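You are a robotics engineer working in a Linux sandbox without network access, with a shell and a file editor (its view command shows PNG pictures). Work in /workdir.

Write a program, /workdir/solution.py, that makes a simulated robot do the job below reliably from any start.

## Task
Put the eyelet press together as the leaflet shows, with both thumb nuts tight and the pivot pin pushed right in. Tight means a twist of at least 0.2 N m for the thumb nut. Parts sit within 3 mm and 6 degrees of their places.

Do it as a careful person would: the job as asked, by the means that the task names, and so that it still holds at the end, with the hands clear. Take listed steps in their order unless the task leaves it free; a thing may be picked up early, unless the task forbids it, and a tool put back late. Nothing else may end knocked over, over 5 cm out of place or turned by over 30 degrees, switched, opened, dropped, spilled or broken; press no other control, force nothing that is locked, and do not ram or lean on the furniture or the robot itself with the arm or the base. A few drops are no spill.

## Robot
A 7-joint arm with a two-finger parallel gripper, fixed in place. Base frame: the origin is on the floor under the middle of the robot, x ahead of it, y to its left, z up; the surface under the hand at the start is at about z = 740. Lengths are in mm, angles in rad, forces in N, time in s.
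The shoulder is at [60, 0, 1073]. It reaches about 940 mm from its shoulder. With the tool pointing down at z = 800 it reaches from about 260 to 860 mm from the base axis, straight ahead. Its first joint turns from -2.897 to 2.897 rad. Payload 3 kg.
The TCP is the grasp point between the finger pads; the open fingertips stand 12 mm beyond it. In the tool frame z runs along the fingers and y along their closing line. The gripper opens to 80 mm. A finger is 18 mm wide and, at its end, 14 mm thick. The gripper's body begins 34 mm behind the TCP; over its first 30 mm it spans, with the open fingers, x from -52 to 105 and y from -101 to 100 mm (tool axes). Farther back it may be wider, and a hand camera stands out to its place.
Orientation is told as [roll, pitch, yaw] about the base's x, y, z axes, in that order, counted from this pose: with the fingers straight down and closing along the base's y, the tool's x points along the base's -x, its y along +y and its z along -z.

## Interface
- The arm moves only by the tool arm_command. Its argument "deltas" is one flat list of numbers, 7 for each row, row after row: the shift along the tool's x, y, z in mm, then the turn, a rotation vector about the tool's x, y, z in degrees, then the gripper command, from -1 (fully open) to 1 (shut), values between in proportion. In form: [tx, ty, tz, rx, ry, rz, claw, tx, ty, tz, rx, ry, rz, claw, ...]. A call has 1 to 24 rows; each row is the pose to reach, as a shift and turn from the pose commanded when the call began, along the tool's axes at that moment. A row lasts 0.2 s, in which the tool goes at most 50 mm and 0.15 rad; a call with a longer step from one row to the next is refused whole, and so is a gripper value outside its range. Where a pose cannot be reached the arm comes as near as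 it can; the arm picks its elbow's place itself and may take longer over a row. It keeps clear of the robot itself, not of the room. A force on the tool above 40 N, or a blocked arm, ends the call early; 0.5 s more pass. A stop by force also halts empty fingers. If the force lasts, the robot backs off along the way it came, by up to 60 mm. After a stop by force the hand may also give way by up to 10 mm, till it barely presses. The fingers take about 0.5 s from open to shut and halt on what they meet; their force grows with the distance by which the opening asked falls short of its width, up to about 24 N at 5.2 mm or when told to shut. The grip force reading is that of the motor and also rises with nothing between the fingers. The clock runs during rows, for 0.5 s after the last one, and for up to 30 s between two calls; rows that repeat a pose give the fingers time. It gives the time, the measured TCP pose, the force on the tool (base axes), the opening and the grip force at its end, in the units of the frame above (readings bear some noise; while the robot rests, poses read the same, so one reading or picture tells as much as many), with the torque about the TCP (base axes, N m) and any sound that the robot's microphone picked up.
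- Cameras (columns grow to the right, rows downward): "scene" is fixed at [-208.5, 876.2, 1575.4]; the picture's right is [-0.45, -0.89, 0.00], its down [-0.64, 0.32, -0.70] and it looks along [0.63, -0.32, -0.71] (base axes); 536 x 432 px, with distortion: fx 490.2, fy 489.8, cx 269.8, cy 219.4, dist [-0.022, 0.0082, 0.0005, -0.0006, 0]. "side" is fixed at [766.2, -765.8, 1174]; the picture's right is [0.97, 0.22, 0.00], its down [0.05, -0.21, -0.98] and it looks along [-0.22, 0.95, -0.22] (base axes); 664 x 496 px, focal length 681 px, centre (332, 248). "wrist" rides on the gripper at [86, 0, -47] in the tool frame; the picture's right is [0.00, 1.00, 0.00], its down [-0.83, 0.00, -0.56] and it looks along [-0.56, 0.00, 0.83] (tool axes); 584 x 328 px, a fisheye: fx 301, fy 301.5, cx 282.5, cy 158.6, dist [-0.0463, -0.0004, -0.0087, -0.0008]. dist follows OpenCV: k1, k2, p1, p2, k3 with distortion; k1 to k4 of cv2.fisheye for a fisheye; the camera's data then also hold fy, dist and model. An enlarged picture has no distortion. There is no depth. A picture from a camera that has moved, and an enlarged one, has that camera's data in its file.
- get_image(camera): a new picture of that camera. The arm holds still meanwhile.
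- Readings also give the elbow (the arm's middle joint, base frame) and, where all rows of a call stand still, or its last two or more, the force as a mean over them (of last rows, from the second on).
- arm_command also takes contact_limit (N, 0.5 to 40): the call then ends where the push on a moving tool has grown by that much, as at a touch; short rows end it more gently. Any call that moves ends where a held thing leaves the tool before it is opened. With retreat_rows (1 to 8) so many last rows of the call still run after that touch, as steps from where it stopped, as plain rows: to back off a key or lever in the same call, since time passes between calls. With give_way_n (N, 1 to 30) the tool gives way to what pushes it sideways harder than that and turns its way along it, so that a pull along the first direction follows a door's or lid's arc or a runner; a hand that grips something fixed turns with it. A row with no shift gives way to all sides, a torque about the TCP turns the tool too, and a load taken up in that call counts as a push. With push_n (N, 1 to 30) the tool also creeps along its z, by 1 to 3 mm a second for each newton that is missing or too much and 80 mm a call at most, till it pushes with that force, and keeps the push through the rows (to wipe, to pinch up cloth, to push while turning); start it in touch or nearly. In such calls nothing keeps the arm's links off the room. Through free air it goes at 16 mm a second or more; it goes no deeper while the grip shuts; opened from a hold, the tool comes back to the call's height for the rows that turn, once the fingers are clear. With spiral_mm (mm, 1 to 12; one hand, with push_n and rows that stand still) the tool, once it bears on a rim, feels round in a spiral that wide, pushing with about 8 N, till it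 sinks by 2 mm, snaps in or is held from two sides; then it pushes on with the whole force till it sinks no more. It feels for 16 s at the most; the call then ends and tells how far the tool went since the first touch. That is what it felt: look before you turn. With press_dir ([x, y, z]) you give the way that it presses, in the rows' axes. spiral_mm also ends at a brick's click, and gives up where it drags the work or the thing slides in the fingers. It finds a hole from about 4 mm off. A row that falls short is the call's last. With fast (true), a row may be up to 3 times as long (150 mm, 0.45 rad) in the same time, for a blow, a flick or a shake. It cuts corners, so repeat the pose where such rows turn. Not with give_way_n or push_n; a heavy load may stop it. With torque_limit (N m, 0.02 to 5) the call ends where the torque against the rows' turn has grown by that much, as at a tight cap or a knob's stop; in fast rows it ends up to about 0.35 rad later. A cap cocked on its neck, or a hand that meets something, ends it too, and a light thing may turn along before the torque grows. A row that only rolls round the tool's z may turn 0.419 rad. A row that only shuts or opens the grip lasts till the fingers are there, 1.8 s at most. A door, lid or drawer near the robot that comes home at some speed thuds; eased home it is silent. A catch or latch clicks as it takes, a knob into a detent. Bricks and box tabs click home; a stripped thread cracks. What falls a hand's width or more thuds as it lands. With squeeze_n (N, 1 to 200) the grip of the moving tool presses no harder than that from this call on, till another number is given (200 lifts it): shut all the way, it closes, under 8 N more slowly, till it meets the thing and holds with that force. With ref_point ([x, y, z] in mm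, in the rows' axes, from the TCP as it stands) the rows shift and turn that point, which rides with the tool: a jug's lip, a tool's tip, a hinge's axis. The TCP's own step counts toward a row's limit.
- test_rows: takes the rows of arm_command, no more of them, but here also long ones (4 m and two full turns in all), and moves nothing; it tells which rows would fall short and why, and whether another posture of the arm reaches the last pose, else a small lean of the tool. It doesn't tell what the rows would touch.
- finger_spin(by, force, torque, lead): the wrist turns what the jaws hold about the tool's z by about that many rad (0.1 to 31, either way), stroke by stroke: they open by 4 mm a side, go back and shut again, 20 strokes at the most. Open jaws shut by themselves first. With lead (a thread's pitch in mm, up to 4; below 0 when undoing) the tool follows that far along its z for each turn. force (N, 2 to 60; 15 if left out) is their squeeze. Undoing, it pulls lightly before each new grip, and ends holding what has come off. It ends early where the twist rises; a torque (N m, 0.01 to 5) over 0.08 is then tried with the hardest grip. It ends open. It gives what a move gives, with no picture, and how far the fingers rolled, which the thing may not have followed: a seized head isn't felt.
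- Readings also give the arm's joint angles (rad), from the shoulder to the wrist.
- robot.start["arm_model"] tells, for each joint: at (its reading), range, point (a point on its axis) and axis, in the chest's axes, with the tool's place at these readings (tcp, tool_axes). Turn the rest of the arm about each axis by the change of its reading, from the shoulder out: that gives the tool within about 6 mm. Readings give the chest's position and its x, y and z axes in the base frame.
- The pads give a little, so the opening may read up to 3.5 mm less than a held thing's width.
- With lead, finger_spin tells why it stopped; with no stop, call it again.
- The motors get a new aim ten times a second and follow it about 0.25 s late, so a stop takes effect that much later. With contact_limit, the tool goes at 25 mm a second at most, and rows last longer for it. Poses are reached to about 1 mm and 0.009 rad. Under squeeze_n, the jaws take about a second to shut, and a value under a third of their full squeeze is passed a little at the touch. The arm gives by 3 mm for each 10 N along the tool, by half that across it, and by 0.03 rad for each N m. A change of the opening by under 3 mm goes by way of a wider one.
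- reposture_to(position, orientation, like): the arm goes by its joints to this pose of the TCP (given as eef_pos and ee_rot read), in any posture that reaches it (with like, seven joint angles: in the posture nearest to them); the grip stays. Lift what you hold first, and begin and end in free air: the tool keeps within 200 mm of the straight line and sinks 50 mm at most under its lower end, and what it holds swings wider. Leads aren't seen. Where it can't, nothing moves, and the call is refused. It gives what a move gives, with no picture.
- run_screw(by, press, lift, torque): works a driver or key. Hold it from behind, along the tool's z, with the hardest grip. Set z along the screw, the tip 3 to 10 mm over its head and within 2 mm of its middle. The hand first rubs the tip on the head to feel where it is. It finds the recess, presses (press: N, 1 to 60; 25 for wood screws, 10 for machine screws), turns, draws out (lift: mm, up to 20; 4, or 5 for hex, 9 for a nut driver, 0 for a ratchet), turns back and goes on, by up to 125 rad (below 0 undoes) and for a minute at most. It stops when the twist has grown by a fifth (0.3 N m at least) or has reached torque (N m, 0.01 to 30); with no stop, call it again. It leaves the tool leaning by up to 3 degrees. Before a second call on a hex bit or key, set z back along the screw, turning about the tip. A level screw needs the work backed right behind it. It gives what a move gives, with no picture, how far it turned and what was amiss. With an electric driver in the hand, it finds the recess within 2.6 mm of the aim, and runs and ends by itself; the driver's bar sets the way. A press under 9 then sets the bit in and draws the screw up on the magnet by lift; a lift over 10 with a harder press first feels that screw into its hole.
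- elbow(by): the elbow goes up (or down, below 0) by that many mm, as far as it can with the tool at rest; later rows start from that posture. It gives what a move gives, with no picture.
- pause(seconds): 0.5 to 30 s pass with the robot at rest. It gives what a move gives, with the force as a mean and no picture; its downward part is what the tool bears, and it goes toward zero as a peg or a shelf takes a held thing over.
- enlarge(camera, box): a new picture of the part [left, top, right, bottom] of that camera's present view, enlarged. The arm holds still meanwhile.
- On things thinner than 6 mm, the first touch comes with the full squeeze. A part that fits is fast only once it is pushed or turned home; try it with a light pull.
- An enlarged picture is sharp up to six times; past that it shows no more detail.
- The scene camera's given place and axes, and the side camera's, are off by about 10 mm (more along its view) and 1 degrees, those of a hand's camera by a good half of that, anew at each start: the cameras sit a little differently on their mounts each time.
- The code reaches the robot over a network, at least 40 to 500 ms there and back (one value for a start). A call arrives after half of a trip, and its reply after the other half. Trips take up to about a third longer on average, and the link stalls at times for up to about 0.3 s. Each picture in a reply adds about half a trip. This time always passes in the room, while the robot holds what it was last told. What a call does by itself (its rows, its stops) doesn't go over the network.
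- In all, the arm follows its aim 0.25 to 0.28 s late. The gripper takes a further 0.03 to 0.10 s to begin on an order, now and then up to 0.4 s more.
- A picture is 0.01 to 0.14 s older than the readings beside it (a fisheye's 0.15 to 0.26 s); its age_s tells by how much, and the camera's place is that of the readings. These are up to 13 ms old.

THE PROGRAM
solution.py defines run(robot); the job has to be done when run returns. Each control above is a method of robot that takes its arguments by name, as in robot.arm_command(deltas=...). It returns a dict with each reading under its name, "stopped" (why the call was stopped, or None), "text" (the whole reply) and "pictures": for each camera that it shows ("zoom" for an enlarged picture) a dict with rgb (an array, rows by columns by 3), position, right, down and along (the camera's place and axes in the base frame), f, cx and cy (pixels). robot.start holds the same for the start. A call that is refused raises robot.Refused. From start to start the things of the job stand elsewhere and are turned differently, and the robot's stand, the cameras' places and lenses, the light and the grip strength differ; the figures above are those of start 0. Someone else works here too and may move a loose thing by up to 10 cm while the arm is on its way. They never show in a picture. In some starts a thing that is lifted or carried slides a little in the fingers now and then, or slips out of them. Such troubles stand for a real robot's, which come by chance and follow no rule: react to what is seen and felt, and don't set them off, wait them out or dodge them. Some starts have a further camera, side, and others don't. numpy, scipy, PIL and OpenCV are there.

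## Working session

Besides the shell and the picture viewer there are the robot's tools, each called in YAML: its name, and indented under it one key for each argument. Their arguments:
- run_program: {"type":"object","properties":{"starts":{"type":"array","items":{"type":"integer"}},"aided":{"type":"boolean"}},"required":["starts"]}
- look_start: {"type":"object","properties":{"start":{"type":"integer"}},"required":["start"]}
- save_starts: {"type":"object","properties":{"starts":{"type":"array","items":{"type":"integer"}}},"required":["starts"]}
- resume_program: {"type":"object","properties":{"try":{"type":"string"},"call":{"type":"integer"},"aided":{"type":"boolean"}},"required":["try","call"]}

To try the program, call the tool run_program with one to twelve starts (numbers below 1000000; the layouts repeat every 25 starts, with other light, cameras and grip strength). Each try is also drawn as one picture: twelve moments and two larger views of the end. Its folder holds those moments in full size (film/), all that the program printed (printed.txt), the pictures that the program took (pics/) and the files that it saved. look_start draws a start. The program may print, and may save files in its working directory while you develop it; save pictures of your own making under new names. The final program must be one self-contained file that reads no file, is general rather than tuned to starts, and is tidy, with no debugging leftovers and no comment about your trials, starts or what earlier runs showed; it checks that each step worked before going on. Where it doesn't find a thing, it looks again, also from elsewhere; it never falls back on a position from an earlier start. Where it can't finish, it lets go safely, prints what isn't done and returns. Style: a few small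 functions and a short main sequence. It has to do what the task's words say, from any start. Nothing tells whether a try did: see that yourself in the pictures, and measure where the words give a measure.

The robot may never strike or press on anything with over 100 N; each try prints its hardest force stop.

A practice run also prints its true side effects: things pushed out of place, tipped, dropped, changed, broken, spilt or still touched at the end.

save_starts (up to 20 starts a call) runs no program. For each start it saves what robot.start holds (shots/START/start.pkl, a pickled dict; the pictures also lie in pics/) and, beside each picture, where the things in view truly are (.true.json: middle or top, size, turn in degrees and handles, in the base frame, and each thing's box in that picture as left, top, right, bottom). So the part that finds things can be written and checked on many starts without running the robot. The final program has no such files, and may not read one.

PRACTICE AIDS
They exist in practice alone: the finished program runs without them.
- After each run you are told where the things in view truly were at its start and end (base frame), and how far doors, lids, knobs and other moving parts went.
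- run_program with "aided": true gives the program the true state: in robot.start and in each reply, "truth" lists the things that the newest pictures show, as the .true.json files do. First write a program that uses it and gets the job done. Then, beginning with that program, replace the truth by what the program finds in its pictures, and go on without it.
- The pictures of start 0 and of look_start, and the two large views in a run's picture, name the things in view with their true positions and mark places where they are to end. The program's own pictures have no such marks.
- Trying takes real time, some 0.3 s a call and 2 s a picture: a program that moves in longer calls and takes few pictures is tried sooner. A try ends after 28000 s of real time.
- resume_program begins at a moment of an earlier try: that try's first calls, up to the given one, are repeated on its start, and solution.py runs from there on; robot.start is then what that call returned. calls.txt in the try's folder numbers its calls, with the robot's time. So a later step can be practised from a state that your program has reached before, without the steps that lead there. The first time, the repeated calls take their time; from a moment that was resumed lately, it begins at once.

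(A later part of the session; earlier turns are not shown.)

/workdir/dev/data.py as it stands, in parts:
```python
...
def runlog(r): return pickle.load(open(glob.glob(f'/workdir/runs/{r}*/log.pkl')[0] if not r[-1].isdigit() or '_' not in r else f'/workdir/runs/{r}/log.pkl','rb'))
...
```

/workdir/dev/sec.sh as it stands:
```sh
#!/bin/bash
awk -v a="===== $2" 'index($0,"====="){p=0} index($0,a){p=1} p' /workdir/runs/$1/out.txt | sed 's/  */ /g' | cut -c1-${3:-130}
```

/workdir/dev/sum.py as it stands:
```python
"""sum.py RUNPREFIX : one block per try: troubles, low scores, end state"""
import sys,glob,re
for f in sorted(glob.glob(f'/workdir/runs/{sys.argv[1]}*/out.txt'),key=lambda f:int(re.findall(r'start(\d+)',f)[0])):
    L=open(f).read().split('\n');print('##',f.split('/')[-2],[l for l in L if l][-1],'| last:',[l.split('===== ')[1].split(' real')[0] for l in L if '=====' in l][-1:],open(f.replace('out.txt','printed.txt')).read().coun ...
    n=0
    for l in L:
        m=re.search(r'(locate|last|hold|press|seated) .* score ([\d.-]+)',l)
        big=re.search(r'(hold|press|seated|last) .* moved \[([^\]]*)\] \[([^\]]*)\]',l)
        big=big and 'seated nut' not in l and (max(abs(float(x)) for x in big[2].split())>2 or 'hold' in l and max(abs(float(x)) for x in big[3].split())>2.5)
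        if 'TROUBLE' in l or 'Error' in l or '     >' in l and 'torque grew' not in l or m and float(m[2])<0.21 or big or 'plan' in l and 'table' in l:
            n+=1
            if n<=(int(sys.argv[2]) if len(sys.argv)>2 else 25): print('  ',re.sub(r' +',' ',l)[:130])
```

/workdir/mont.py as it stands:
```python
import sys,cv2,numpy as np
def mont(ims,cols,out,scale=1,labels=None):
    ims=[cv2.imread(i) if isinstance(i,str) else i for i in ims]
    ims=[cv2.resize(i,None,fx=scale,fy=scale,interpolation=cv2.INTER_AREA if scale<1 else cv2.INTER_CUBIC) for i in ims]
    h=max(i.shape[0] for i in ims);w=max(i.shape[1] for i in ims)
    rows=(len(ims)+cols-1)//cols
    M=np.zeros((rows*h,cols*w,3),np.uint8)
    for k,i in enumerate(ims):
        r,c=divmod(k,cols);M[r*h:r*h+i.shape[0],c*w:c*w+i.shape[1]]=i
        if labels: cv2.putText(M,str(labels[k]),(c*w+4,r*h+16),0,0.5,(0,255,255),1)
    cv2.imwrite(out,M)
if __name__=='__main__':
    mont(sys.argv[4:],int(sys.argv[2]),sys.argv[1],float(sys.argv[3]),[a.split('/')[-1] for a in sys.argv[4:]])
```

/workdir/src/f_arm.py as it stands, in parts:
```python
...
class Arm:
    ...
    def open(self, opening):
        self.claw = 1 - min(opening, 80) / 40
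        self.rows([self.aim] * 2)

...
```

run_program:
  starts: [27,29,30,31,33,38,41,42,44,45,46,47]
  aided: true

```text
start 27: the program ran to its end; ended at 1773 s after 672 calls; force stops 0; side effects: none; picture: runs/018_start27/film.png
truly, at the start (base frame, mm): press base middle [802.0, 15.0, 801.0], turned -167.0 degrees; lower die middle [652.0, -83.0, 758.0], turned 95.0 degrees; edge gauge middle [583.0, 408.0, 769.0], turned -120.0 degrees; column block middle [760.0, 374.0, 771.0], turned 65.0 degrees; press head middle [670.0, 359.0, 780.0], turned -97.0 degrees; return spring middle [847.0, -166.0, 751.0], turned -149.0 degrees; press ram middle [567.0, 127.0, 749.0], turned 66.0 degrees; press lever middle [738.0, -220.0, 809.0], turned -90.0 degrees; pivot pin middle [665.0, -221.0, 752.0], turned -90.0 degrees; thumb nut middle [530.0, -162.0, 748.0], turned -56.0 degrees; thumb nut middle [588.0, -341.0, 748.0], turned 22.0 degrees; narrow cream tray middle [663.0, -185.0, 762.0], turned -90.0 degrees
truly, at the end (base frame, mm): press base middle [802.0, 15.0, 801.0], turned -167.0 degrees; lower die middle [866.0, 30.0, 775.0], turned -33.0 degrees; edge gauge middle [770.0, 8.0, 775.0], turned -167.0 degrees; column block middle [744.0, 2.0, 791.0], turned 13.0 degrees; press head middle [792.0, 13.0, 855.0], turned -167.0 degrees; return spring middle [865.0, 30.0, 856.0], turned -124.0 degrees; press ram middle [531.0, 1.0, 749.0], turned -179.0 degrees; press lever middle [738.0, -220.0, 809.0], turned -90.0 degrees; pivot pin middle [665.0, -221.0, 752.0], turned -90.0 degrees; thumb nut middle [771.0, 8.0, 853.0], turned -94.0 degrees; thumb nut middle [717.0, -4.0, 853.0], turned -38.0 degrees; narrow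 cream tray middle [663.0, -185.0, 762.0], turned -90.0 degrees
ram: the fingers did not get round it
ram: the fingers did not get round it
ram: the fingers did not get round it
ram: the fingers did not get round it
ram: the fingers did not get round it
ram: the fingers did not get round it
ram: the fingers did not get round it
ram: the fingers did not get round it
ram: the fingers did not get round it
ram: the fingers did not get round it
ram: the fingers did not get round it
Not done: ram, lever, pin

start 29: the program ran to its end; ended at 1420 s after 623 calls; force stops 0; side effects: none; picture: runs/018_start29/film.png
truly, at the start (base frame, mm): press base middle [648.0, 10.0, 801.0], turned -90.0 degrees; lower die middle [509.0, -317.0, 754.0], turned -147.0 degrees; edge gauge middle [529.0, 186.0, 767.0], turned -147.0 degrees; column block middle [517.0, 7.0, 767.0], turned -78.0 degrees; press head middle [650.0, 280.0, 780.0], turned -80.0 degrees; return spring middle [763.0, 85.0, 751.0], turned -7.0 degrees; press ram middle [655.0, -391.0, 749.0], turned 54.0 degrees; press lever middle [738.0, -269.0, 809.0], turned -90.0 degrees; pivot pin middle [665.0, -271.0, 752.0], turned -90.0 degrees; thumb nut middle [634.0, -208.0, 752.0], turned -8.0 degrees; thumb nut middle [469.0, -367.0, 748.0], turned -56.0 degrees; narrow cream tray middle [663.0, -235.0, 762.0], turned -90.0 degrees
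truly, at the end (base frame, mm): press base middle [648.0, 10.0, 801.0], turned -90.0 degrees; lower die middle [648.0, 76.0, 775.0], turned 148.0 degrees; edge gauge middle [649.0, -22.0, 775.0], turned -90.0 degrees; column block middle [648.0, -48.0, 791.0], turned -90.0 degrees; press head middle [648.0, 1.0, 855.0], turned -90.0 degrees; return spring middle [648.0, 75.0, 856.0], turned 37.0 degrees; press ram middle [648.0, 76.0, 840.0], turned 20.0 degrees; press lever middle [647.0, 46.0, 929.0], turned -90.0 degrees; pivot pin middle [642.0, 41.0, 879.0], turned -91.0 degrees; thumb nut middle [648.0, -76.0, 853.0], turned -81.0 degrees; thumb nut middle [648.0, -21.0, 853.0], turned -176.0 degrees; wide cream tray middle [650.0, 280.0, 746.0], turned -80.0 degrees; narrow cream tray middle [663.0, -235.0, 762.0], turned -90.0 degrees; eyelet press leaflet middle [925.0, 313.0, 873.0], turned -90.0 degrees
die: it is not in the fingers
column: it is not in the fingers

start 30: the program ran to its end; ended at 1530 s after 710 calls; force stops 0; side effects: none; picture: runs/018_start30/film.png
truly, at the start (base frame, mm): press base middle [561.0, 576.0, 801.0], turned -150.0 degrees; lower die middle [720.0, 328.0, 758.0], turned -105.0 degrees; edge gauge middle [218.0, 603.0, 766.0], turned 150.0 degrees; column block middle [331.0, 775.0, 771.0], turned -65.0 degrees; press head middle [267.0, 753.0, 780.0], turned -51.0 degrees; return spring middle [437.0, 422.0, 751.0], turned -76.0 degrees; press ram middle [465.0, 322.0, 749.0], turned -66.0 degrees; press lever middle [712.0, 402.0, 809.0], turned -45.0 degrees; pivot pin middle [662.0, 350.0, 752.0], turned -45.0 degrees; thumb nut middle [540.0, 245.0, 748.0], turned 157.0 degrees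; thumb nut middle [655.0, 293.0, 752.0], turned -43.0 degrees; wide cream tray middle [267.0, 753.0, 746.0], turned -51.0 degrees
truly, at the end (base frame, mm): press base middle [562.0, 576.0, 801.0], turned -150.0 degrees; lower die middle [619.0, 609.0, 775.0], turned 162.0 degrees; edge gauge middle [534.0, 559.0, 775.0], turned -150.0 degrees; column block middle [510.0, 546.0, 791.0], turned -150.0 degrees; press head middle [554.0, 571.0, 855.0], turned -150.0 degrees; return spring middle [619.0, 608.0, 856.0], turned 108.0 degrees; press ram middle [618.0, 608.0, 840.0], turned 110.0 degrees; press lever middle [593.0, 593.0, 929.0], turned -150.0 degrees; pivot pin middle [585.0, 596.0, 879.0], turned -149.0 degrees; thumb nut middle [487.0, 532.0, 853.0], turned 111.0 degrees; thumb nut middle [534.0, 560.0, 853.0], turned 39.0 degrees; narrow cream tray middle [636.0, 373.0, 762.0], turned -45.0 degrees; hem marker base middle [607.0, 642.0, 1484.0], turned -45.0 degrees; eyelet press leaflet middle [415.0, 953.0, 873.0], turned -45.0 degrees
head: the press is not to be seen
pin: it is out of reach
pin: it is out of reach
pin: it is out of reach
pin: it is out of reach

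start 31: the program ran to its end; ended at 1382 s after 629 calls; force stops 0; side effects: none; picture: runs/018_start31/film.png
truly, at the start (base frame, mm): press base middle [472.0, 452.0, 801.0], turned -129.0 degrees; lower die middle [399.0, 547.0, 754.0], turned -90.0 degrees; edge gauge middle [193.0, 593.0, 765.0], turned 62.0 degrees; column block middle [566.0, 660.0, 767.0], turned 28.0 degrees; press head middle [290.0, 719.0, 780.0], turned -42.0 degrees; return spring middle [587.0, 203.0, 751.0], turned -161.0 degrees; press ram middle [876.0, 273.0, 749.0], turned -52.0 degrees; press lever middle [747.0, 367.0, 809.0], turned -45.0 degrees; pivot pin middle [697.0, 314.0, 752.0], turned -45.0 degrees; thumb nut middle [493.0, 276.0, 748.0], turned 46.0 degrees; thumb nut middle [609.0, 272.0, 752.0], turned -8.0 degrees; narrow cream tray middle [670.0, 338.0, 762.0], turned -45.0 degrees
truly, at the end (base frame, mm): press base middle [472.0, 451.0, 801.0], turned -129.0 degrees; lower die middle [513.0, 502.0, 775.0], turned -75.0 degrees; edge gauge middle [452.0, 426.0, 775.0], turned -129.0 degrees; column block middle [435.0, 405.0, 791.0], turned 51.0 degrees; press head middle [466.0, 444.0, 855.0], turned -129.0 degrees; return spring middle [513.0, 502.0, 856.0], turned -176.0 degrees; press ram middle [513.0, 502.0, 840.0], turned -62.0 degrees; press lever middle [494.0, 479.0, 929.0], turned -129.0 degrees; pivot pin middle [486.0, 479.0, 879.0], turned -129.0 degrees; thumb nut middle [452.0, 427.0, 853.0], turned 60.0 degrees; thumb nut middle [418.0, 384.0, 853.0], turned -58.0 degrees; narrow cream tray middle [670.0, 338.0, 762.0], turned -45.0 degrees; wide cream tray middle [290.0, 719.0, 746.0], turned -42.0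 degrees
ram: it is out of reach
pin: it is out of reach
pin: it is out of reach
pin: it is out of reach

start 33: the program ran to its end; ended at 1662 s after 648 calls; force stops 0; side effects: none; picture: runs/018_start33/film.png
truly, at the start (base frame, mm): press base middle [591.0, 110.0, 801.0], turned -168.0 degrees; lower die middle [528.0, -218.0, 754.0], turned -87.0 degrees; edge gauge middle [741.0, 315.0, 765.0], turned 68.0 degrees; column block middle [510.0, 322.0, 767.0], turned 91.0 degrees; press head middle [663.0, 315.0, 780.0], turned -90.0 degrees; return spring middle [631.0, -42.0, 751.0], turned 55.0 degrees; press ram middle [919.0, 28.0, 749.0], turned 154.0 degrees; press lever middle [738.0, -219.0, 809.0], turned -90.0 degrees; pivot pin middle [665.0, -221.0, 752.0], turned -90.0 degrees; thumb nut middle [584.0, -226.0, 752.0], turned 153.0 degrees; thumb nut middle [638.0, -348.0, 748.0], turned -139.0 degrees; wide cream tray middle [663.0, 315.0, 746.0], turned -90.0 degrees
truly, at the end (base frame, mm): press base middle [590.0, 109.0, 801.0], turned -168.0 degrees; lower die middle [655.0, 123.0, 775.0], turned 111.0 degrees; edge gauge middle [559.0, 103.0, 775.0], turned -169.0 degrees; column block middle [532.0, 98.0, 791.0], turned -168.0 degrees; press head middle [581.0, 108.0, 855.0], turned -169.0 degrees; return spring middle [655.0, 122.0, 856.0], turned -31.0 degrees; press ram middle [654.0, 122.0, 840.0], turned -51.0 degrees; press lever middle [626.0, 116.0, 929.0], turned -169.0 degrees; pivot pin middle [618.0, 121.0, 879.0], turned -168.0 degrees; thumb nut middle [559.0, 103.0, 853.0], turned -70.0 degrees; thumb nut middle [506.0, 92.0, 853.0], turned 157.0 degrees; wide cream tray middle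 [663.0, 315.0, 746.0], turned -90.0 degrees; eyelet press leaflet middle [920.0, 395.0, 873.0], turned -90.0 degrees
nut 1: it is not in the fingers
pin: it is out of reach
pin: it is out of reach
pin: it is out of reach

start 38: the program ran to its end; ended at 1943 s after 766 calls; force stops 0; side effects: none; picture: runs/018_start38/film.png
truly, at the start (base frame, mm): press base middle [512.0, 481.0, 801.0], turned -137.0 degrees; lower die middle [795.0, 259.0, 754.0], turned 175.0 degrees; edge gauge middle [196.0, 651.0, 769.0], turned -48.0 degrees; column block middle [453.0, 607.0, 767.0], turned 29.0 degrees; press head middle [287.0, 719.0, 780.0], turned -52.0 degrees; return spring middle [862.0, 324.0, 751.0], turned -135.0 degrees; press ram middle [745.0, 502.0, 749.0], turned 44.0 degrees; press lever middle [747.0, 367.0, 809.0], turned -45.0 degrees; pivot pin middle [697.0, 314.0, 752.0], turned -45.0 degrees; thumb nut middle [555.0, 247.0, 748.0], turned -89.0 degrees; thumb nut middle [750.0, 155.0, 748.0], turned 56.0 degrees; wide cream tray middle [287.0, 719.0, 746.0], turned -52.0 degrees
truly, at the end (base frame, mm): press base middle [511.0, 481.0, 801.0], turned -137.0 degrees; lower die middle [559.0, 525.0, 775.0], turned -68.0 degrees; edge gauge middle [487.0, 459.0, 775.0], turned -137.0 degrees; column block middle [468.0, 441.0, 791.0], turned -138.0 degrees; press head middle [504.0, 475.0, 855.0], turned -137.0 degrees; return spring middle [559.0, 525.0, 856.0], turned 51.0 degrees; press ram middle [558.0, 525.0, 840.0], turned 110.0 degrees; press lever middle [537.0, 505.0, 929.0], turned -137.0 degrees; pivot pin middle [528.0, 506.0, 879.0], turned -138.0 degrees; thumb nut middle [488.0, 459.0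, 853.0], turned 83.0 degrees; thumb nut middle [448.0, 422.0, 853.0], turned 31.0 degrees; narrow cream tray middle [670.0, 338.0, 762.0], turned -45.0 degrees; wide cream tray middle [287.0, 719.0, 746.0], turned -52.0 degrees; eyelet press leaflet middle [451.0, 918.0, 873.0], turned -45.0 degrees
ram: the fingers did not get round it
ram: the fingers did not get round it
ram: the fingers did not get round it
ram: the fingers did not get round it
ram: the fingers did not get round it

start 41: the program ran to its end; ended at 243 s after 111 calls; force stops 0; side effects: press lever is still touched; picture: runs/018_start41/film.png
truly, at the start (base frame, mm): press base middle [557.0, 501.0, 801.0], turned -45.0 degrees; lower die middle [865.0, 215.0, 754.0], turned -30.0 degrees; edge gauge middle [346.0, 558.0, 767.0], turned 121.0 degrees; column block middle [660.0, 609.0, 767.0], turned 170.0 degrees; press head middle [386.0, 716.0, 780.0], turned 133.0 degrees; return spring middle [742.0, 385.0, 755.0], turned -113.0 degrees; press ram middle [586.0, 356.0, 756.0], turned -96.0 degrees; press lever middle [818.0, 367.0, 809.0], turned -45.0 degrees; pivot pin middle [768.0, 314.0, 752.0], turned -45.0 degrees; thumb nut middle [682.0, 158.0, 748.0], turned 76.0 degrees; thumb nut middle [774.0, 197.0, 748.0], turned 95.0 degrees
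truly, at the end (base frame, mm): press base middle [557.0, 501.0, 801.0], turned -45.0 degrees; lower die middle [915.0, 251.0, 750.0], turned -55.0 degrees; edge gauge middle [346.0, 558.0, 767.0], turned 121.0 degrees; column block middle [660.0, 609.0, 767.0], turned 170.0 degrees; press head middle [386.0, 716.0, 780.0], turned 133.0 degrees; return spring middle [742.0, 385.0, 755.0], turned -113.0 degrees; press ram middle [586.0, 355.0, 756.0], turned -95.0 degrees; press lever middle [818.0, 368.0, 967.0], turned -45.0 degrees; pivot pin middle [768.0, 314.0, 752.0], turned -45.0 degrees; thumb nut middle [682.0, 158.0, 748.0], turned 76.0 degrees; thumb nut middle [774.0, 197.0, 748.0], turned 95.0 degrees; narrow cream tray middle [741.0, 338.0, 762.0], turned -45.0 degrees
die: it is not in the fingers
die: it found no way there; nothing moved
die: it found no way there; nothing moved
die: it found no way there; nothing moved
die: it found no way there; nothing moved
die: it found no way there; nothing moved
die: it found no way there; nothing moved
die: it found no way there; nothing moved
die: it found no way there; nothing moved
die: it found no way there; nothing moved
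die: it found no way there; nothing moved
die: it found no way there; nothing moved
Not done: die, gauge, column, head, nut 1, nut 2, spring, ram, lever, pin
hand: it found no way there; nothing moved
hand: it found no way there; nothing moved
hand: it found no way there; nothing moved
hand: it found no way there; nothing moved
hand: it found no way there; nothing moved
hand: it found no way there; nothing moved
hand: it found no way there; nothing moved
hand: it found no way there; nothing moved
hand: it found no way there; nothing moved
hand: it found no way there; nothing moved
hand: it found no way there; nothing moved
hand: it found no way there; nothing moved

start 42: the program ran to its end; ended at 1538 s after 711 calls; force stops 0; side effects: none; picture: runs/018_start42/film.png
truly, at the start (base frame, mm): press base middle [499.0, 443.0, 801.0], turned -31.0 degrees; lower die middle [722.0, 360.0, 758.0], turned -66.0 degrees; edge gauge middle [287.0, 630.0, 769.0], turned 45.0 degrees; column block middle [401.0, 768.0, 771.0], turned -44.0 degrees; press head middle [388.0, 698.0, 780.0], turned -43.0 degrees; return spring middle [720.0, 547.0, 751.0], turned -6.0 degrees; press ram middle [640.0, 521.0, 749.0], turned -136.0 degrees; press lever middle [818.0, 367.0, 809.0], turned -45.0 degrees; pivot pin middle [768.0, 314.0, 752.0], turned -45.0 degrees; thumb nut middle [619.0, 323.0, 752.0], turned -132.0 degrees; thumb nut middle [734.0, 239.0, 752.0], turned -135.0 degrees; wide cream tray middle [388.0, 698.0, 746.0], turned -43.0 degrees
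truly, at the end (base frame, mm): press base middle [499.0, 444.0, 801.0], turned -31.0 degrees; lower die middle [443.0, 478.0, 775.0], turned -99.0 degrees; edge gauge middle [527.0, 428.0, 775.0], turned -31.0 degrees; column block middle [550.0, 413.0, 791.0], turned -31.0 degrees; press head middle [507.0, 439.0, 855.0], turned -31.0 degrees; return spring middle [443.0, 478.0, 856.0], turned -94.0 degrees; press ram middle [444.0, 478.0, 840.0], turned 83.0 degrees; press lever middle [469.0, 463.0, 929.0], turned -31.0 degrees; pivot pin middle [470.0, 454.0, 879.0], turned -31.0 degrees; thumb nut middle [526.0, 428.0, 853.0], turned 162.0 degrees; thumb nut middle [573.0, 399.0, 853.0], turned -142.0 degrees; wide cream tray middle [388.0, 698.0, 746.0], turned -43.0 degrees; narrow cream tray middle [741.0, 338.0, 762.0], turned -45.0 degrees
ram: it found no way there; nothing moved
ram: the fingers did not get round it
pin: it is out of reach
pin: it is out of reach

start 44: the program ran to its end; ended at 1193 s after 574 calls; force stops 0; side effects: none; picture: runs/018_start44/film.png
truly, at the start (base frame, mm): press base middle [704.0, -89.0, 801.0], turned -77.0 degrees; lower die middle [573.0, -177.0, 754.0], turned 178.0 degrees; edge gauge middle [572.0, 274.0, 769.0], turned 115.0 degrees; column block middle [496.0, 144.0, 767.0], turned -171.0 degrees; press head middle [663.0, 165.0, 780.0], turned -90.0 degrees; return spring middle [867.0, -282.0, 751.0], turned -62.0 degrees; press ram middle [494.0, -161.0, 750.0], turned -38.0 degrees; press lever middle [738.0, -370.0, 809.0], turned -90.0 degrees; pivot pin middle [665.0, -371.0, 752.0], turned -90.0 degrees; thumb nut middle [618.0, -322.0, 752.0], turned 124.0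 degrees; thumb nut middle [636.0, -407.0, 752.0], turned -98.0 degrees; wide cream tray middle [663.0, 165.0, 746.0], turned -90.0 degrees
truly, at the end (base frame, mm): press base middle [704.0, -88.0, 801.0], turned -77.0 degrees; lower die middle [689.0, -24.0, 775.0], turned 97.0 degrees; edge gauge middle [710.0, -121.0, 775.0], turned -78.0 degrees; column block middle [716.0, -146.0, 791.0], turned 103.0 degrees; press head middle [706.0, -98.0, 855.0], turned -78.0 degrees; return spring middle [691.0, -25.0, 856.0], turned -125.0 degrees; press ram middle [690.0, -25.0, 840.0], turned 8.0 degrees; press lever middle [697.0, -53.0, 929.0], turned -78.0 degrees; pivot pin middle [692.0, -60.0, 879.0], turned -79.0 degrees; thumb nut middle [710.0, -119.0, 853.0], turned 17.0 degrees; thumb nut middle [722.0, -173.0, 853.0], turned 150.0 degrees; narrow cream tray middle [663.0, -336.0, 762.0], turned -90.0 degrees; wide cream tray middle [663.0, 165.0, 746.0], turned -90.0 degrees; eyelet press leaflet middle [918.0, 230.0, 873.0], turned -90.0 degrees

start 45: the program ran to its end; ended at 1525 s after 695 calls; force stops 0; side effects: none; picture: runs/018_start45/film.png
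truly, at the start (base frame, mm): press base middle [625.0, 495.0, 801.0], turned -103.0 degrees; lower die middle [643.0, 296.0, 758.0], turned 5.0 degrees; edge gauge middle [475.0, 386.0, 757.0], turned -68.0 degrees; column block middle [432.0, 760.0, 771.0], turned 119.0 degrees; press head middle [286.0, 567.0, 776.0], turned 131.0 degrees; return spring middle [607.0, 232.0, 751.0], turned -83.0 degrees; press ram middle [787.0, 216.0, 753.0], turned -178.0 degrees; press lever middle [854.0, 332.0, 809.0], turned -45.0 degrees; pivot pin middle [803.0, 279.0, 752.0], turned -45.0 degrees; thumb nut middle [700.0, 142.0, 748.0], turned -66.0 degrees; thumb nut middle [741.0, 100.0, 748.0], turned 146.0 degrees
truly, at the end (base frame, mm): press base middle [624.0, 494.0, 801.0], turned -103.0 degrees; lower die middle [639.0, 557.0, 775.0], turned 81.0 degrees; edge gauge middle [617.0, 462.0, 775.0], turned -104.0 degrees; column block middle [610.0, 437.0, 791.0], turned 77.0 degrees; press head middle [622.0, 485.0, 855.0], turned -104.0 degrees; return spring middle [640.0, 557.0, 856.0], turned -8.0 degrees; press ram middle [640.0, 557.0, 840.0], turned 177.0 degrees; press lever middle [633.0, 529.0, 929.0], turned -104.0 degrees; pivot pin middle [626.0, 525.0, 879.0], turned -105.0 degrees; thumb nut middle [604.0, 410.0, 853.0], turned -67.0 degrees; thumb nut middle [617.0, 463.0, 853.0], turned 168.0 degrees; wide cream tray middle [429.0, 664.0, 746.0], turned -46.0 degrees; eyelet press leaflet middle [571.0, 878.0, 873.0], turned -45.0 degrees; narrow cream tray middle [776.0, 303.0, 762.0], turned -45.0 degrees
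head: something is in the way
pin: it found no way there; nothing moved

start 46: the program ran to its end; ended at 1610 s after 685 calls; force stops 0; side effects: none; picture: runs/018_start46/film.png
truly, at the start (base frame, mm): press base middle [466.0, 383.0, 801.0], turned 46.0 degrees; lower die middle [701.0, 267.0, 758.0], turned -123.0 degrees; edge gauge middle [359.0, 563.0, 768.0], turned -51.0 degrees; column block middle [409.0, 679.0, 771.0], turned 140.0 degrees; press head middle [653.0, 546.0, 776.0], turned 59.0 degrees; return spring middle [687.0, 473.0, 751.0], turned 127.0 degrees; press ram middle [532.0, 298.0, 749.0], turned 47.0 degrees; press lever middle [854.0, 332.0, 809.0], turned -45.0 degrees; pivot pin middle [803.0, 279.0, 752.0], turned -45.0 degrees; thumb nut middle [709.0, 320.0, 752.0], turned 142.0 degrees; thumb nut middle [725.0, 129.0, 748.0], turned -76.0 degrees
truly, at the end (base frame, mm): press base middle [465.0, 383.0, 801.0], turned 46.0 degrees; lower die middle [420.0, 336.0, 775.0], turned 162.0 degrees; edge gauge middle [488.0, 407.0, 775.0], turned 46.0 degrees; column block middle [507.0, 425.0, 791.0], turned 46.0 degrees; press head middle [472.0, 390.0, 855.0], turned 46.0 degrees; return spring middle [420.0, 337.0, 856.0], turned 79.0 degrees; press ram middle [420.0, 336.0, 840.0], turned 179.0 degrees; press lever middle [441.0, 357.0, 929.0], turned 46.0 degrees; pivot pin middle [449.0, 357.0, 879.0], turned 45.0 degrees; thumb nut middle [525.0, 445.0, 853.0], turned -168.0 degrees; thumb nut middle [487.0, 406.0, 853.0], turned -47.0 degrees; narrow cream tray middle [777.0, 302.0, 762.0], turned -45.0 degrees; wide cream tray middle [411.0, 668.0, 746.0], turned -46.0 degrees
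ram: it found no way there; nothing moved
ram: it found no way there; nothing moved

start 47: the program ran to its end; ended at 1725 s after 694 calls; force stops 0; side effects: none; picture: runs/018_start47/film.png
truly, at the start (base frame, mm): press base middle [407.0, 457.0, 801.0], turned -156.0 degrees; lower die middle [635.0, 436.0, 758.0], turned 70.0 degrees; edge gauge middle [287.0, 584.0, 769.0], turned 18.0 degrees; column block middle [561.0, 607.0, 767.0], turned 61.0 degrees; press head middle [299.0, 719.0, 780.0], turned -43.0 degrees; return spring middle [601.0, 551.0, 751.0], turned 65.0 degrees; press ram middle [809.0, 435.0, 750.0], turned -97.0 degrees; press lever middle [747.0, 373.0, 809.0], turned -45.0 degrees; pivot pin middle [697.0, 320.0, 752.0], turned -45.0 degrees; thumb nut middle [622.0, 178.0, 748.0], turned 20.0 degrees; thumb nut middle [758.0, 208.0, 748.0], turned 70.0 degrees; wide cream tray middle [299.0, 719.0, 746.0], turned -43.0 degrees; narrow cream tray middle [670.0, 344.0, 762.0], turned -45.0 degrees
truly, at the end (base frame, mm): press base middle [407.0, 457.0, 801.0], turned -157.0 degrees; lower die middle [467.0, 483.0, 775.0], turned -90.0 degrees; edge gauge middle [377.0, 444.0, 775.0], turned -157.0 degrees; column block middle [353.0, 433.0, 791.0], turned -157.0 degrees; press head middle [399.0, 453.0, 855.0], turned -157.0 degrees; return spring middle [467.0, 482.0, 856.0], turned -166.0 degrees; press ram middle [467.0, 482.0, 840.0], turned 54.0 degrees; press lever middle [440.0, 471.0, 929.0], turned -157.0 degrees; pivot pin middle [432.0, 474.0, 879.0], turned -157.0 degrees; thumb nut middle [378.0, 444.0, 853.0], turned -177.0 degrees; thumb nut middle [328.0, 422.0, 853.0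], turned 25.0 degrees; narrow cream tray middle [671.0, 344.0, 762.0], turned -45.0 degrees; wide cream tray middle [299.0, 719.0, 746.0], turned -43.0 degrees
spring: it is not in the fingers
```

```bash
cd /workdir; python dev/sum.py 018 12
```

```text
## 018_start27 672 1772s end real 2079 | last: ['ram'] NOT DONE
   100 274s [20] hold gauge score 0.44 moved [0.88 0.33 4.85] [ 0.02 4.51 -0.28]
   183 488s [33] hold head score 0.37 moved [0.83 0. 3.64] [ 0.07 1.34 -0.1 ]
   483 1194s plan ram table cost 3.07 0.04 18.29 slant (0, 0) at [3. 0. 7.] z [-1. 0. -0.] x [-0. 0. 1.]
   518 1307s TROUBLE ram the fingers did not get round it
   533 1353s TROUBLE ram the fingers did not get round it
   547 1398s TROUBLE ram the fingers did not get round it
   562 1443s TROUBLE ram the fingers did not get round it
   576 1487s TROUBLE ram the fingers did not get round it
   591 1533s TROUBLE ram the fingers did not get round it
   606 1579s TROUBLE ram the fingers did not get round it
   623 1627s TROUBLE ram the fingers did not get round it
   640 1674s TROUBLE ram the fingers did not get round it
## 018_start29 623 1420s end real 1858 | last: ['pin'] 
   50 139s TROUBLE die it is not in the fingers
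   141 361s TROUBLE column it is not in the fingers
   147 371s [26] locate column score 0.02 moved [ 0.02 1.87 -0. ] [-0. -0. 7.65]
   521 1193s [67] hold ram score 0.35 moved [-3.38 0.05 0.07] [-0.02 -2.26 -0.06]
## 018_start30 710 1530s end real 2021 | last: ['pin'] 
   144 336s [31] hold column score 0.29 moved [ 5.49 -0.17 2.55] [0.06 8.69 0.31]
   170 400s [36] last head score 0.42 moved [ 2.49 -0.79 0. ] [-0. 0. 0.29]
   183 425s [37] press base score 0.11 moved [-0.12 0.22 0. ] [-0. -0. -0.15]
   186 430s [38] press base score 0.0 moved [0. 0. 0.] [-0. 0. -0.]
   198 443s [39] press base score 0.0 moved [0. 0. 0.] [-0. 0. -0.]
   208 454s TROUBLE head the press is not to be seen
   213 468s [40] hold head score 0.12 moved [-0.62 -0.03 9.16] [ 0. 3.48 -0.07]
   541 1128s plan ram table cost 3.07 0.04 18.55 slant (0, 0) at [3. 0. 7.] z [-1. 0. -0.] x [-0. 0. 1.]
   556 1174s [72] hold ram score 0.29 moved [ 0.7 -0. -0.22] [-0. 4.97 -0. ]
   584 1240s [75] press head score 0.19 moved [0.64 0.18 0. ] [-0. -0. -0.11]
   601 1273s [79] hold ram score 0.38 moved [-2.23 -0.04 1. ] [ 0.03 -3.12 -0.03]
   632 1333s [84] hold lever score 0.33 moved [-0.08 -0.18 10.09] [ 0.14 -0.1 0.1 ]
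## 018_start31 629 1382s end real 1872 | last: ['pin'] 
   494 1068s TROUBLE ram it is out of reach
   498 1081s [59] hold ram score 0.41 moved [-0.66 -0.02 -0.86] [ 0. -4.16 0.1 ]
   584 1266s TROUBLE pin it is out of reach
   588 1280s TROUBLE pin it is out of reach
   592 1292s TROUBLE pin it is out of reach
## 018_start33 648 1662s end real 2023 | last: ['pin'] 
   207 575s TROUBLE nut 1 it is not in the fingers
   213 588s [36] locate nut 1 score 0.0 moved [-0.75 -0.69 0. ] [-0. -0. -0.02]
   496 1253s plan ram table cost 4.75 3.57 12.55 slant (0, 0) at [ 12.22 0. -36.45] z [-0.94 0. 0.34] x [0.34 0. 0.94]
   600 1531s TROUBLE pin it is out of reach
   604 1545s TROUBLE pin it is out of reach
   608 1559s TROUBLE pin it is out of reach
## 018_start38 766 1943s end real 2381 | last: ['pin'] 
   438 1084s plan spring table cost 4.54 4.66 10.46 slant (0, 0) at [ 9.96 0. 23.36] z [-0.77 0. -0.64] x [-0.64 0. 0.77]
   504 1248s plan ram table cost 4.03 6.68 18.51 slant (0, 0) at [12.8 0. 9.26] z [-0.98 0. -0.17] x [-0.17 0. 0.98]
   545 1363s TROUBLE ram the fingers did not get round it
   564 1414s TROUBLE ram the fingers did not get round it
   583 1462s TROUBLE ram the fingers did not get round it
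   599 1508s TROUBLE ram the fingers did not get round it
   615 1552s TROUBLE ram the fingers did not get round it
   735 1879s [93] press head score 0.19 moved [ 0.49 0.18 -0. ] [ 0. 0. -0.39]
## 018_start41 88 232s end real 554 | last: ['die'] NOT DONE
   53 133s TROUBLE die it is not in the fingers
   59 142s [11] locate die score 0.01 moved [1.54 3.31 0. ] [ 0. -0. 0.38]
   75 177s plan lever table cost 2.29 0.55 0.39 slant (0, 0) at [ 18.31 -0.75 116.48] z [ 0.28 0.25 -0.93] x [0.83 0.43 0.36]
   79 200s plan lever table cost 2.29 0.62 0.39 slant (0, 0) at [ 18.31 -0.75 116.48] z [ 0.28 0.25 -0.93] x [0.83 0.43 0.36]
   88 232s TROUBLE die it found no way there; nothing moved
   88 232s TROUBLE die it found no way there; nothing moved
   88 232s TROUBLE die it found no way there; nothing moved
   88 232s TROUBLE die it found no way there; nothing moved
   88 232s TROUBLE die it found no way there; nothing moved
   88 232s TROUBLE die it found no way there; nothing moved
   88 232s TROUBLE die it found no way there; nothing moved
   88 232s TROUBLE die it found no way there; nothing moved
## 018_start42 710 1538s end real 2093 | last: ['pin'] 
   128 307s plan column table cost 5.77 2.88 9.42 slant (-10, 0) at [37.71 0. 51.7 ] z [-0.34 0. -0.94] x [-0.94 0. 0.34]
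   141 358s [26] hold column score 0.46 moved [-3.15 -0.03 4.28] [ 0.04 -4.21 -0.02]
   226 539s plan nut 1 table cost 4.13 2.23 8.55 slant (0, 0) at [ 3.76 0. 22.34] z [-0.34 0. -0.94] x [-0.94 0. 0.34]
   397 880s [52] press base score 0.18 moved [-0.29 -0.07 0. ] [-0. -0. 0.26]
   403 887s [54] press base score 0.2 moved [-0.24 -0.79 -0. ] [0. 0. 0.47]
   556 1196s TROUBLE ram it found no way there; nothing moved
   581 1257s TROUBLE ram the fingers did not get round it
   605 1310s [75] hold ram score 0.32 moved [-0.1 0.01 5.04] [-0.01 8.14 -0.02]
   609 1318s [77] hold ram score 0.48 moved [ 0.26 0.04 -5.55] [-0.01 -6.76 -0.02]
   668 1432s TROUBLE pin it is out of reach
   672 1444s TROUBLE pin it is out of reach
## 018_start44 574 1193s end real 1711 | last: ['pin'] 
   473 975s [58] hold ram score 0.53 moved [-1.97 0.07 -3.02] [-0.04 -4.89 -0.05]
## 018_start45 694 1525s end real 2030 | last: ['pin'] 
   185 426s TROUBLE head something is in the way
   521 1123s plan ram table cost 3.21 0.01 18.26 slant (0, 0) at [ -4.92 0. -15.13] z [ 0.98 0. -0.17] x [-0.17 0. -0.98]
   540 1175s [67] hold ram score 0.19 moved [-0.8 -0.04 0.78] [ 0.02 -4.9 -0.13]
   569 1244s [70] press head score 0.2 moved [ 0.24 -0.32 0.01] [-0. 0. -0.24]
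   641 1406s TROUBLE pin it found no way there; nothing moved
## 018_start46 683 1609s end real 2067 | last: ['pin'] 
   84 214s plan gauge table cost 6.69 0.0 9.09 slant (0, 0) at [-67.3 -1.03 26.82] z [ 0. 0.34 -0.94] x [-0. -0.94 -0.34]
   125 324s [24] hold gauge score 0.17 moved [-0.26 -0.07 -0.42] [ 0.03 -0.02 0.05]
   129 332s [26] hold gauge score 0.17 moved [-0.02 -0.08 -0.08] [ 0.01 -0. 0.06]
   168 424s [31] hold column score 0.44 moved [-0.22 -0.06 6.63] [ 0.04 -0.17 -0.12]
   518 1221s TROUBLE ram it found no way there; nothing moved
   552 1306s TROUBLE ram it found no way there; nothing moved
## 018_start47 694 1725s end real 2190 | last: ['pin'] 
   447 1102s TROUBLE spring it is not in the fingers
   453 1113s [53] locate spring score 0.01 moved [-1.06 -0.64 -0. ] [0. 0. 0.16]
   499 1222s plan lever table cost 2.06 0.08 0.08 slant (0, 0) at [ 18.61 0. 116.65] z [ 0.17 0. -0.98] x [-0.98 0. -0.17]
   503 1249s plan lever table cost 2.06 0.08 0.08 slant (0, 0) at [ 18.61 0. 116.65] z [ 0.17 0. -0.98] x [-0.98 0. -0.17]
   533 1332s plan ram table cost 4.75 1.49 14.36 slant (0, 0) at [ 12.22 0. -36.45] z [-0.94 0. 0.34] x [0.34 0. 0.94]
   582 1467s [75] press head score 0.37 moved [-2.27 0.71 -0.02] [ 0. -0. -0.03]
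   583 1467s [76] hold ram score 0.49 moved [-1.63 -0.02 1.68] [ 0.03 -3.35 0.03]
```

```bash
cd /workdir && bash dev/sec.sh 018_start27 ram 150 | head -24; echo; bash dev/sec.sh 018_start38 ram 150 | grep -v -e sink -e locate -e last| head -30; echo; bash dev/sec.sh 018_start41 die 150 | tail -n +18 | head -30; tail -28 runs/018_start41/calls.txt | head -8 | cut -c1-400
```

```text
478 1181s ===== ram real 1547
483 1194s [59] locate ram score 0.44 moved [-0.09 -1.31 -2.97] [ 0.46 -2.38 1.11]
483 1194s plan ram table cost 3.07 0.04 18.29 slant (0, 0) at [3. 0. 7.] z [-1. 0. -0.] x [-0. 0. 1.]
487 1215s [60] last ram score 0.46 moved [-0.9 0.35 -0.32] [-0.46 -0.52 0.06]
491 1226s down [0.31 0.22 0.65]
493 1232s lifted 26 24.8 22.3
498 1250s [61] hold ram score 0.44 moved [-0.37 -0.09 -0.62] [-0. -0.01 0.15]
501 1259s set down [-0.35 -0.08 -0.01]
509 1275s [62] locate ram score 0.48 moved [ 0.57 0.71 -0.24] [-0.12 -0.46 -0.24]
509 1275s plan ram seat cost 4.97 6.6 1.69 slant (0, 0) at [-3.5 0. 19.06] z [ 0.5 0. -0.87] x [-0.87 0. -0.5 ]
513 1294s [63] last ram score 0.38 moved [ 0.8 0.07 -0.74] [-4.64 -0.21 1.92]
518 1307s down [ 4.92 -0.07 -3.65]
518 1307s TROUBLE ram the fingers did not get round it
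524 1321s [64] locate ram score 0.47 moved [-0.12 0.02 0.48] [0.01 0.17 0.08]
524 1321s plan ram seat cost 4.97 6.6 1.69 slant (0, 0) at [-3.5 0. 19.06] z [ 0.5 0. -0.87] x [-0.87 0. -0.5 ]
528 1340s [65] last ram score 0.37 moved [ 0.95 -0.1 -0.93] [-4.98 -0.32 1.85]
533 1353s down [ 5.05 0.21 -3.3 ]
533 1353s TROUBLE ram the fingers did not get round it
539 1366s [66] locate ram score 0.45 moved [-0. -0.06 -0.41] [0.1 1.1 0.17]
539 1366s plan ram seat cost 4.97 6.85 1.69 slant (0, 0) at [-3.5 0. 19.06] z [ 0.5 0. -0.87] x [-0.87 0. -0.5 ]
543 1386s [67] last ram score 0.38 moved [ 0.71 -0.11 -0.91] [-4.82 -0.32 1.8 ]
547 1398s down [ 5.16 0.12 -2.54]
547 1398s TROUBLE ram the fingers did not get round it
553 1411s [68] locate ram score 0.47 moved [-0.21 0.06 0.29] [-0.24 -0.4 -0.14]

500 1240s ===== ram real 1647
504 1248s plan ram table cost 4.03 6.68 18.51 slant (0, 0) at [12.8 0. 9.26] z [-0.98 0. -0.17] x [-0.17 0. 0.98]
514 1284s down [-0.6 -1.36 -0.4 ]
516 1289s lifted 26 24.0 44.2
522 1307s [66] hold ram score 0.53 moved [-0.07 0.32 0.05] [ 0.03 0.06 -0.62]
525 1315s set down [ 0.84 1.6 -1.09]
533 1330s plan ram seat cost 4.37 6.53 1.68 slant (0, 0) at [-2.5 0. 17.33] z [ 0.5 0. -0.87] x [-0.87 0. -0.5 ]
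545 1363s down [ 4.61 -0.26 -2.92]
545 1363s TROUBLE ram the fingers did not get round it
552 1378s plan ram seat cost 4.74 6.6 2.18 slant (0, 0) at [-4.5 0. 17.79] z [ 0.5 0. -0.87] x [-0.87 0. -0.5 ]
564 1414s down [ 3.68 -0.36 -2.49]
564 1414s TROUBLE ram the fingers did not get round it
571 1428s plan ram seat cost 4.37 6.9 1.68 slant (0, 0) at [-2.5 0. 17.33] z [ 0.5 0. -0.87] x [-0.87 0. -0.5 ]
583 1462s down [ 4.27 -0.68 -3.48]
583 1462s TROUBLE ram the fingers did not get round it
590 1476s plan ram seat cost 4.74 7.25 2.18 slant (0, 0) at [-4.5 0. 17.79] z [ 0.5 0. -0.87] x [-0.87 0. -0.5 ]
599 1508s down [ 3.33 -0.21 -2.33]
599 1508s TROUBLE ram the fingers did not get round it
606 1523s plan ram seat cost 4.37 6.92 1.68 slant (0, 0) at [-2.5 0. 17.33] z [ 0.5 0. -0.87] x [-0.87 0. -0.5 ]
615 1552s down [ 4.94 0.35 -3.77]
615 1552s TROUBLE ram the fingers did not get round it
622 1567s plan ram seat cost 4.4 5.78 5.18 slant (0, 0) at [-5.5 0. 16.53] z [ 0.5 0. -0.87] x [-0.87 0. -0.5 ]
634 1603s down [ 1.46 -0.28 -1.11]
636 1608s lifted 26 23.7 43.3
641 1619s [79] press head score 0.22 moved [ 0.68 -0.24 0. ] [ 0. -0. 0.32]
642 1619s [80] hold ram score 0.36 moved [0.26 0.79 0.29] [-0.69 0. 0.9 ]
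645 1625s [81] press head score 0.21 moved [-0.36 0.2 0.01] [-0. 0. -0.06]
646 1625s [82] hold ram score 0.41 moved [0.07 0.13 0.07] [-0.11 0. 0.31]
671 1700s [83] seated ram score 0.64 moved [ 0.65 -0.29 0.44] [ 0.01 -0.01 0.08]

35 75s search nut 1 [(0.28, 681, 158, 739), (0.23, 772, 196, 739), (0.07, 775, 207, 739)]
37 81s [6] identify nut 1 score 0.59 at [681.47 158.16 747.88]
37 81s search nut 2 [(0.23, 772, 196, 739), (0.07, 775, 207, 739)]
37 81s search ram [(0.29, 559, 358, 750), (0.17, 613, 361, 750), (0.15, 414, 52, 755), (0.09, 349, 606, 752)]
37 81s search pin [(0.3, 765, 312, 745), (0.19, 418, 52, 748), (0.19, 436, 2, 748), (0.17, 446, 27, 749)]
37 81s search die [(0.22, 866, 216, 739), (0.19, 740, 385, 743), (0.14, 343, 967, 739), (0.13, 497, 832, 739)]
39 98s [7] identify die score 0.5 at [864.55 215.76 754.28]
39 98s search spring [(0.31, 742, 385, 743), (0.16, 343, 969, 739), (0.14, 876, -93, 739), (0.13, -129, 953, 739)]
39 98s [8] survey {'leaflet': [504, 921, 872], 'base': [556, 502, 802], 'narrow tray': [739, 341, 762], 'wide tray': [375, 709, 746], 'head': [386, 71
43 108s [9] locate die score 0.39 moved [ 0.54 0.04 -0.01] [-0. -0. -0.49]
43 108s plan die seat cost 3.33 0.62 0.63 slant (0, 0) at [-1.03 0. 26.82] z [ 0.34 0. -0.94] x [-0.94 0. -0.34]
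46 121s [10] last die score 0.49 moved [-0.74 -0.71 0. ] [ 0. -0. 2.11]
52 132s down [ 0.1 -0.29 0.02]
53 133s TROUBLE die it is not in the fingers
59 142s [11] locate die score 0.01 moved [1.54 3.31 0. ] [ 0. -0. 0.38]
63 150s search die [(0.2, 647, 320, 743), (0.18, 759, 290, 769), (0.18, 617, 344, 743), (0.18, 901, 243, 749), (0.18, 639, 333, 769), (0.16, 744, 288,
65 161s [12] identify die score 0.07 at [645.57 322.51 758.26]
67 163s [13] identify die score 0.22 at [757.22 300.31 756.98]
69 167s [14] identify die score 0.05 at [618.4 341.41 758.27]
71 172s [15] identify die score 0.37 at [915.5 251.8 749.1]
75 177s [16] locate die score 0.38 moved [-0.73 0.54 -0.81] [ 1.43 -2. -1.03]
75 177s plan lever table cost 2.29 0.55 0.39 slant (0, 0) at [ 18.31 -0.75 116.48] z [ 0.28 0.25 -0.93] x [0.83 0.43 0.36]
79 200s [17] locate lever score 0.23 moved [2.03 0.4 0.02] [ 0. -0. -1.62]
79 200s plan lever table cost 2.29 0.62 0.39 slant (0, 0) at [ 18.31 -0.75 116.48] z [ 0.28 0.25 -0.93] x [0.83 0.43 0.36]
81 217s [18] last lever score 0.34 moved [-1.46 -0.05 0. ] [ 0. -0. 1.59]
85 226s down [-0.1 -0.52 -0.81]
87 230s lifted 20.9 20.3 26.7
88 232s TROUBLE die it found no way there; nothing moved
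88 232s TROUBLE die it found no way there; nothing moved
88 232s TROUBLE die it found no way there; nothing moved
61 146.6 s enlarge
62 150.1 s reposture_to
63 150.2 s enlarge
64 160.9 s reposture_to
65 161.0 s enlarge
66 162.9 s reposture_to
67 163.0 s enlarge
68 167.2 s reposture_to
```

```bash
cd /workdir && export OMP_NUM_THREADS=1; bash dev/sec.sh 018_start30 head 150 | grep -v sink | head -14; bash dev/sec.sh 018_start45 head 150 | grep -v sink| head -16;  bash dev/sec.sh 018_start31 pin 150 | head -4; bash dev/sec.sh 018_start31 ram 150 | head -10; python - <<'E'
exec(open('dev/data.py').read())
st,log,fits,states=runlog('018_start41')
for i in range(42,56):
    n,k,r=log[i];t=[t for t in r.get('truth',[]) if t['name']=='lower die']
    print(i+1,n,r.get('eef_pos'),r.get('grip_width'),[(x['centre'],x['tilt']) for x in t])
E
```

```text
163 382s ===== head real 705
167 389s [35] locate head score 0.37 moved [-3.02 0.98 -0.1 ] [ 0. -0. -0.21]
167 389s plan head seat cost 3.0 0.08 0.23 slant (0, 0) at [ 1.91 0. 27.83] z [-0.17 0. -0.98] x [ 0.98 -0. -0.17]
170 400s [36] last head score 0.42 moved [ 2.49 -0.79 0. ] [-0. 0. 0.29]
177 413s down [-0.59 -0.47 -0.14]
179 417s lifted 34 33.6 42.9
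183 425s [37] press base score 0.11 moved [-0.12 0.22 0. ] [-0. -0. -0.15]
186 430s [38] press base score 0.0 moved [0. 0. 0.] [-0. 0. -0.]
198 443s [39] press base score 0.0 moved [0. 0. 0.] [-0. 0. -0.]
208 454s TROUBLE head the press is not to be seen
213 468s [40] hold head score 0.12 moved [-0.62 -0.03 9.16] [ 0. 3.48 -0.07]
217 476s set down [-1.46 0.46 -0.13]
225 490s [41] locate head score 0.4 moved [1.67 3.18 0.88] [-0.02 0. 0.17]
225 490s plan head seat cost 2.88 0.09 0.23 slant (0, 0) at [ 1.56 0. 25.86] z [-0.17 0. -0.98] x [-0.98 0. 0.17]
164 377s ===== head real 717
168 386s [31] locate head score 0.55 moved [-0.47 -0.29 0.02] [ 0.01 -0. -0.03]
168 386s plan head seat cost 3.83 0.26 0.49 slant (0, 0) at [-24.87 0. 46.92] z [ 0.17 0. -0.98] x [ 0.98 -0. 0.17]
171 398s [32] last head score 0.4 moved [ 0.41 -0.21 0.01] [-0. -0. 0.01]
178 411s down [ 0.12 -0.26 -0.22]
180 415s lifted 26 25.8 22.8
183 422s [33] press base score 0.44 moved [-0.34 -0.08 0.01] [0. 0.01 0. ]
184 422s [34] hold head score 0.33 moved [-0.06 0.04 -0.29] [0.02 0.03 0.05]
185 426s TROUBLE head something is in the way
190 441s [35] hold head score 0.34 moved [ 0.02 -0.01 0.18] [-0.03 -0.04 -0.06]
193 448s set down [-0.08 0.61 1.11]
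201 467s [36] locate head score 0.63 moved [ 0.26 0.49 -0.9 ] [ 0. 0. -0.03]
201 467s plan head seat cost 3.0 0.38 0.23 slant (0, 0) at [ 1.91 0. 27.83] z [-0.17 0. -0.98] x [ 0.98 -0. -0.17]
204 478s [37] last head score 0.45 moved [-0.02 -0.04 0.01] [-0. -0. 0.02]
208 488s down [-0.61 0.38 -0.22]
210 492s lifted 34 33.9 23.4
580 1257s ===== pin real 1724
584 1266s [74] locate pin score 0.54 moved [-0.09 0.04 -0.63] [-0.74 0.71 0.07]
584 1266s plan pin seat cost 3.56 1.66 1.98 slant (0, 0) at [-10.34 0. 14.76] z [ 0.94 0. -0.34] x [-0.34 0. -0.94]
584 1266s TROUBLE pin it is out of reach
474 1017s ===== ram real 1463
478 1025s [55] locate ram score 0.53 moved [-1.29 0.12 2.01] [ 1.05 -2.11 1.81]
478 1025s plan ram seat cost 4.4 8.3 1.54 slant (0, 0) at [-5.5 0. 16.53] z [ 0.5 0. -0.87] x [-0.87 0. -0.5 ]
483 1047s [56] last ram score 0.46 moved [-0.3 -0.31 -0.13] [ 1.74 -3.21 0.02]
487 1057s down [ 2.11 -0.23 -1.1 ]
489 1061s lifted 26 24.1 30.2
493 1068s [57] press head score 0.45 moved [ 0.15 -0.31 -0.01] [-0.01 -0.01 0.18]
494 1068s [58] hold ram score 0.46 moved [0.17 0.6 0.2 ] [-0.53 0.01 0.6 ]
494 1068s TROUBLE ram it is out of reach
498 1081s [59] hold ram score 0.41 moved [-0.66 -0.02 -0.86] [ 0. -4.16 0.1 ]
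43 enlarge None None [([865.0, 215.0, 754.0], 0)]
44 reposture_to [863.7, 214.9, 930.2] 79.9 [([865.0, 215.0, 754.0], 0)]
45 arm_command [864.8, 216.3, 841.3] 79.9 [([865.0, 215.0, 754.0], 0)]
46 enlarge None None [([865.0, 215.0, 754.0], 0)]
47 arm_command [864.8, 216.2, 841.4] 32.6 [([865.0, 215.0, 754.0], 0)]
48 arm_command [863.1, 214.6, 788.9] 32.6 [([915.0, 251.0, 750.0], 91)]
49 arm_command [864.1, 214.9, 787.7] 32.6 [([915.0, 251.0, 750.0], 91)]
50 arm_command [864.4, 213.9, 787.9] 32.6 [([915.0, 251.0, 750.0], 91)]
51 arm_command [864.5, 213.8, 789.0] 32.6 [([915.0, 251.0, 750.0], 91)]
52 arm_command [864.5, 214.0, 766.7] 32.6 [([915.0, 251.0, 750.0], 91)]
53 arm_command [864.5, 214.0, 766.8] 0.1 [([915.0, 251.0, 750.0], 91)]
54 arm_command [864.7, 213.1, 929.0] 0.1 [([915.0, 251.0, 750.0], 91)]
55 arm_command [864.8, 213.0, 929.0] 80.1 [([915.0, 251.0, 750.0], 91)]
56 reposture_to [826.5, 120.9, 1030.2] 80.1 [([915.0, 251.0, 750.0], 91)]
```

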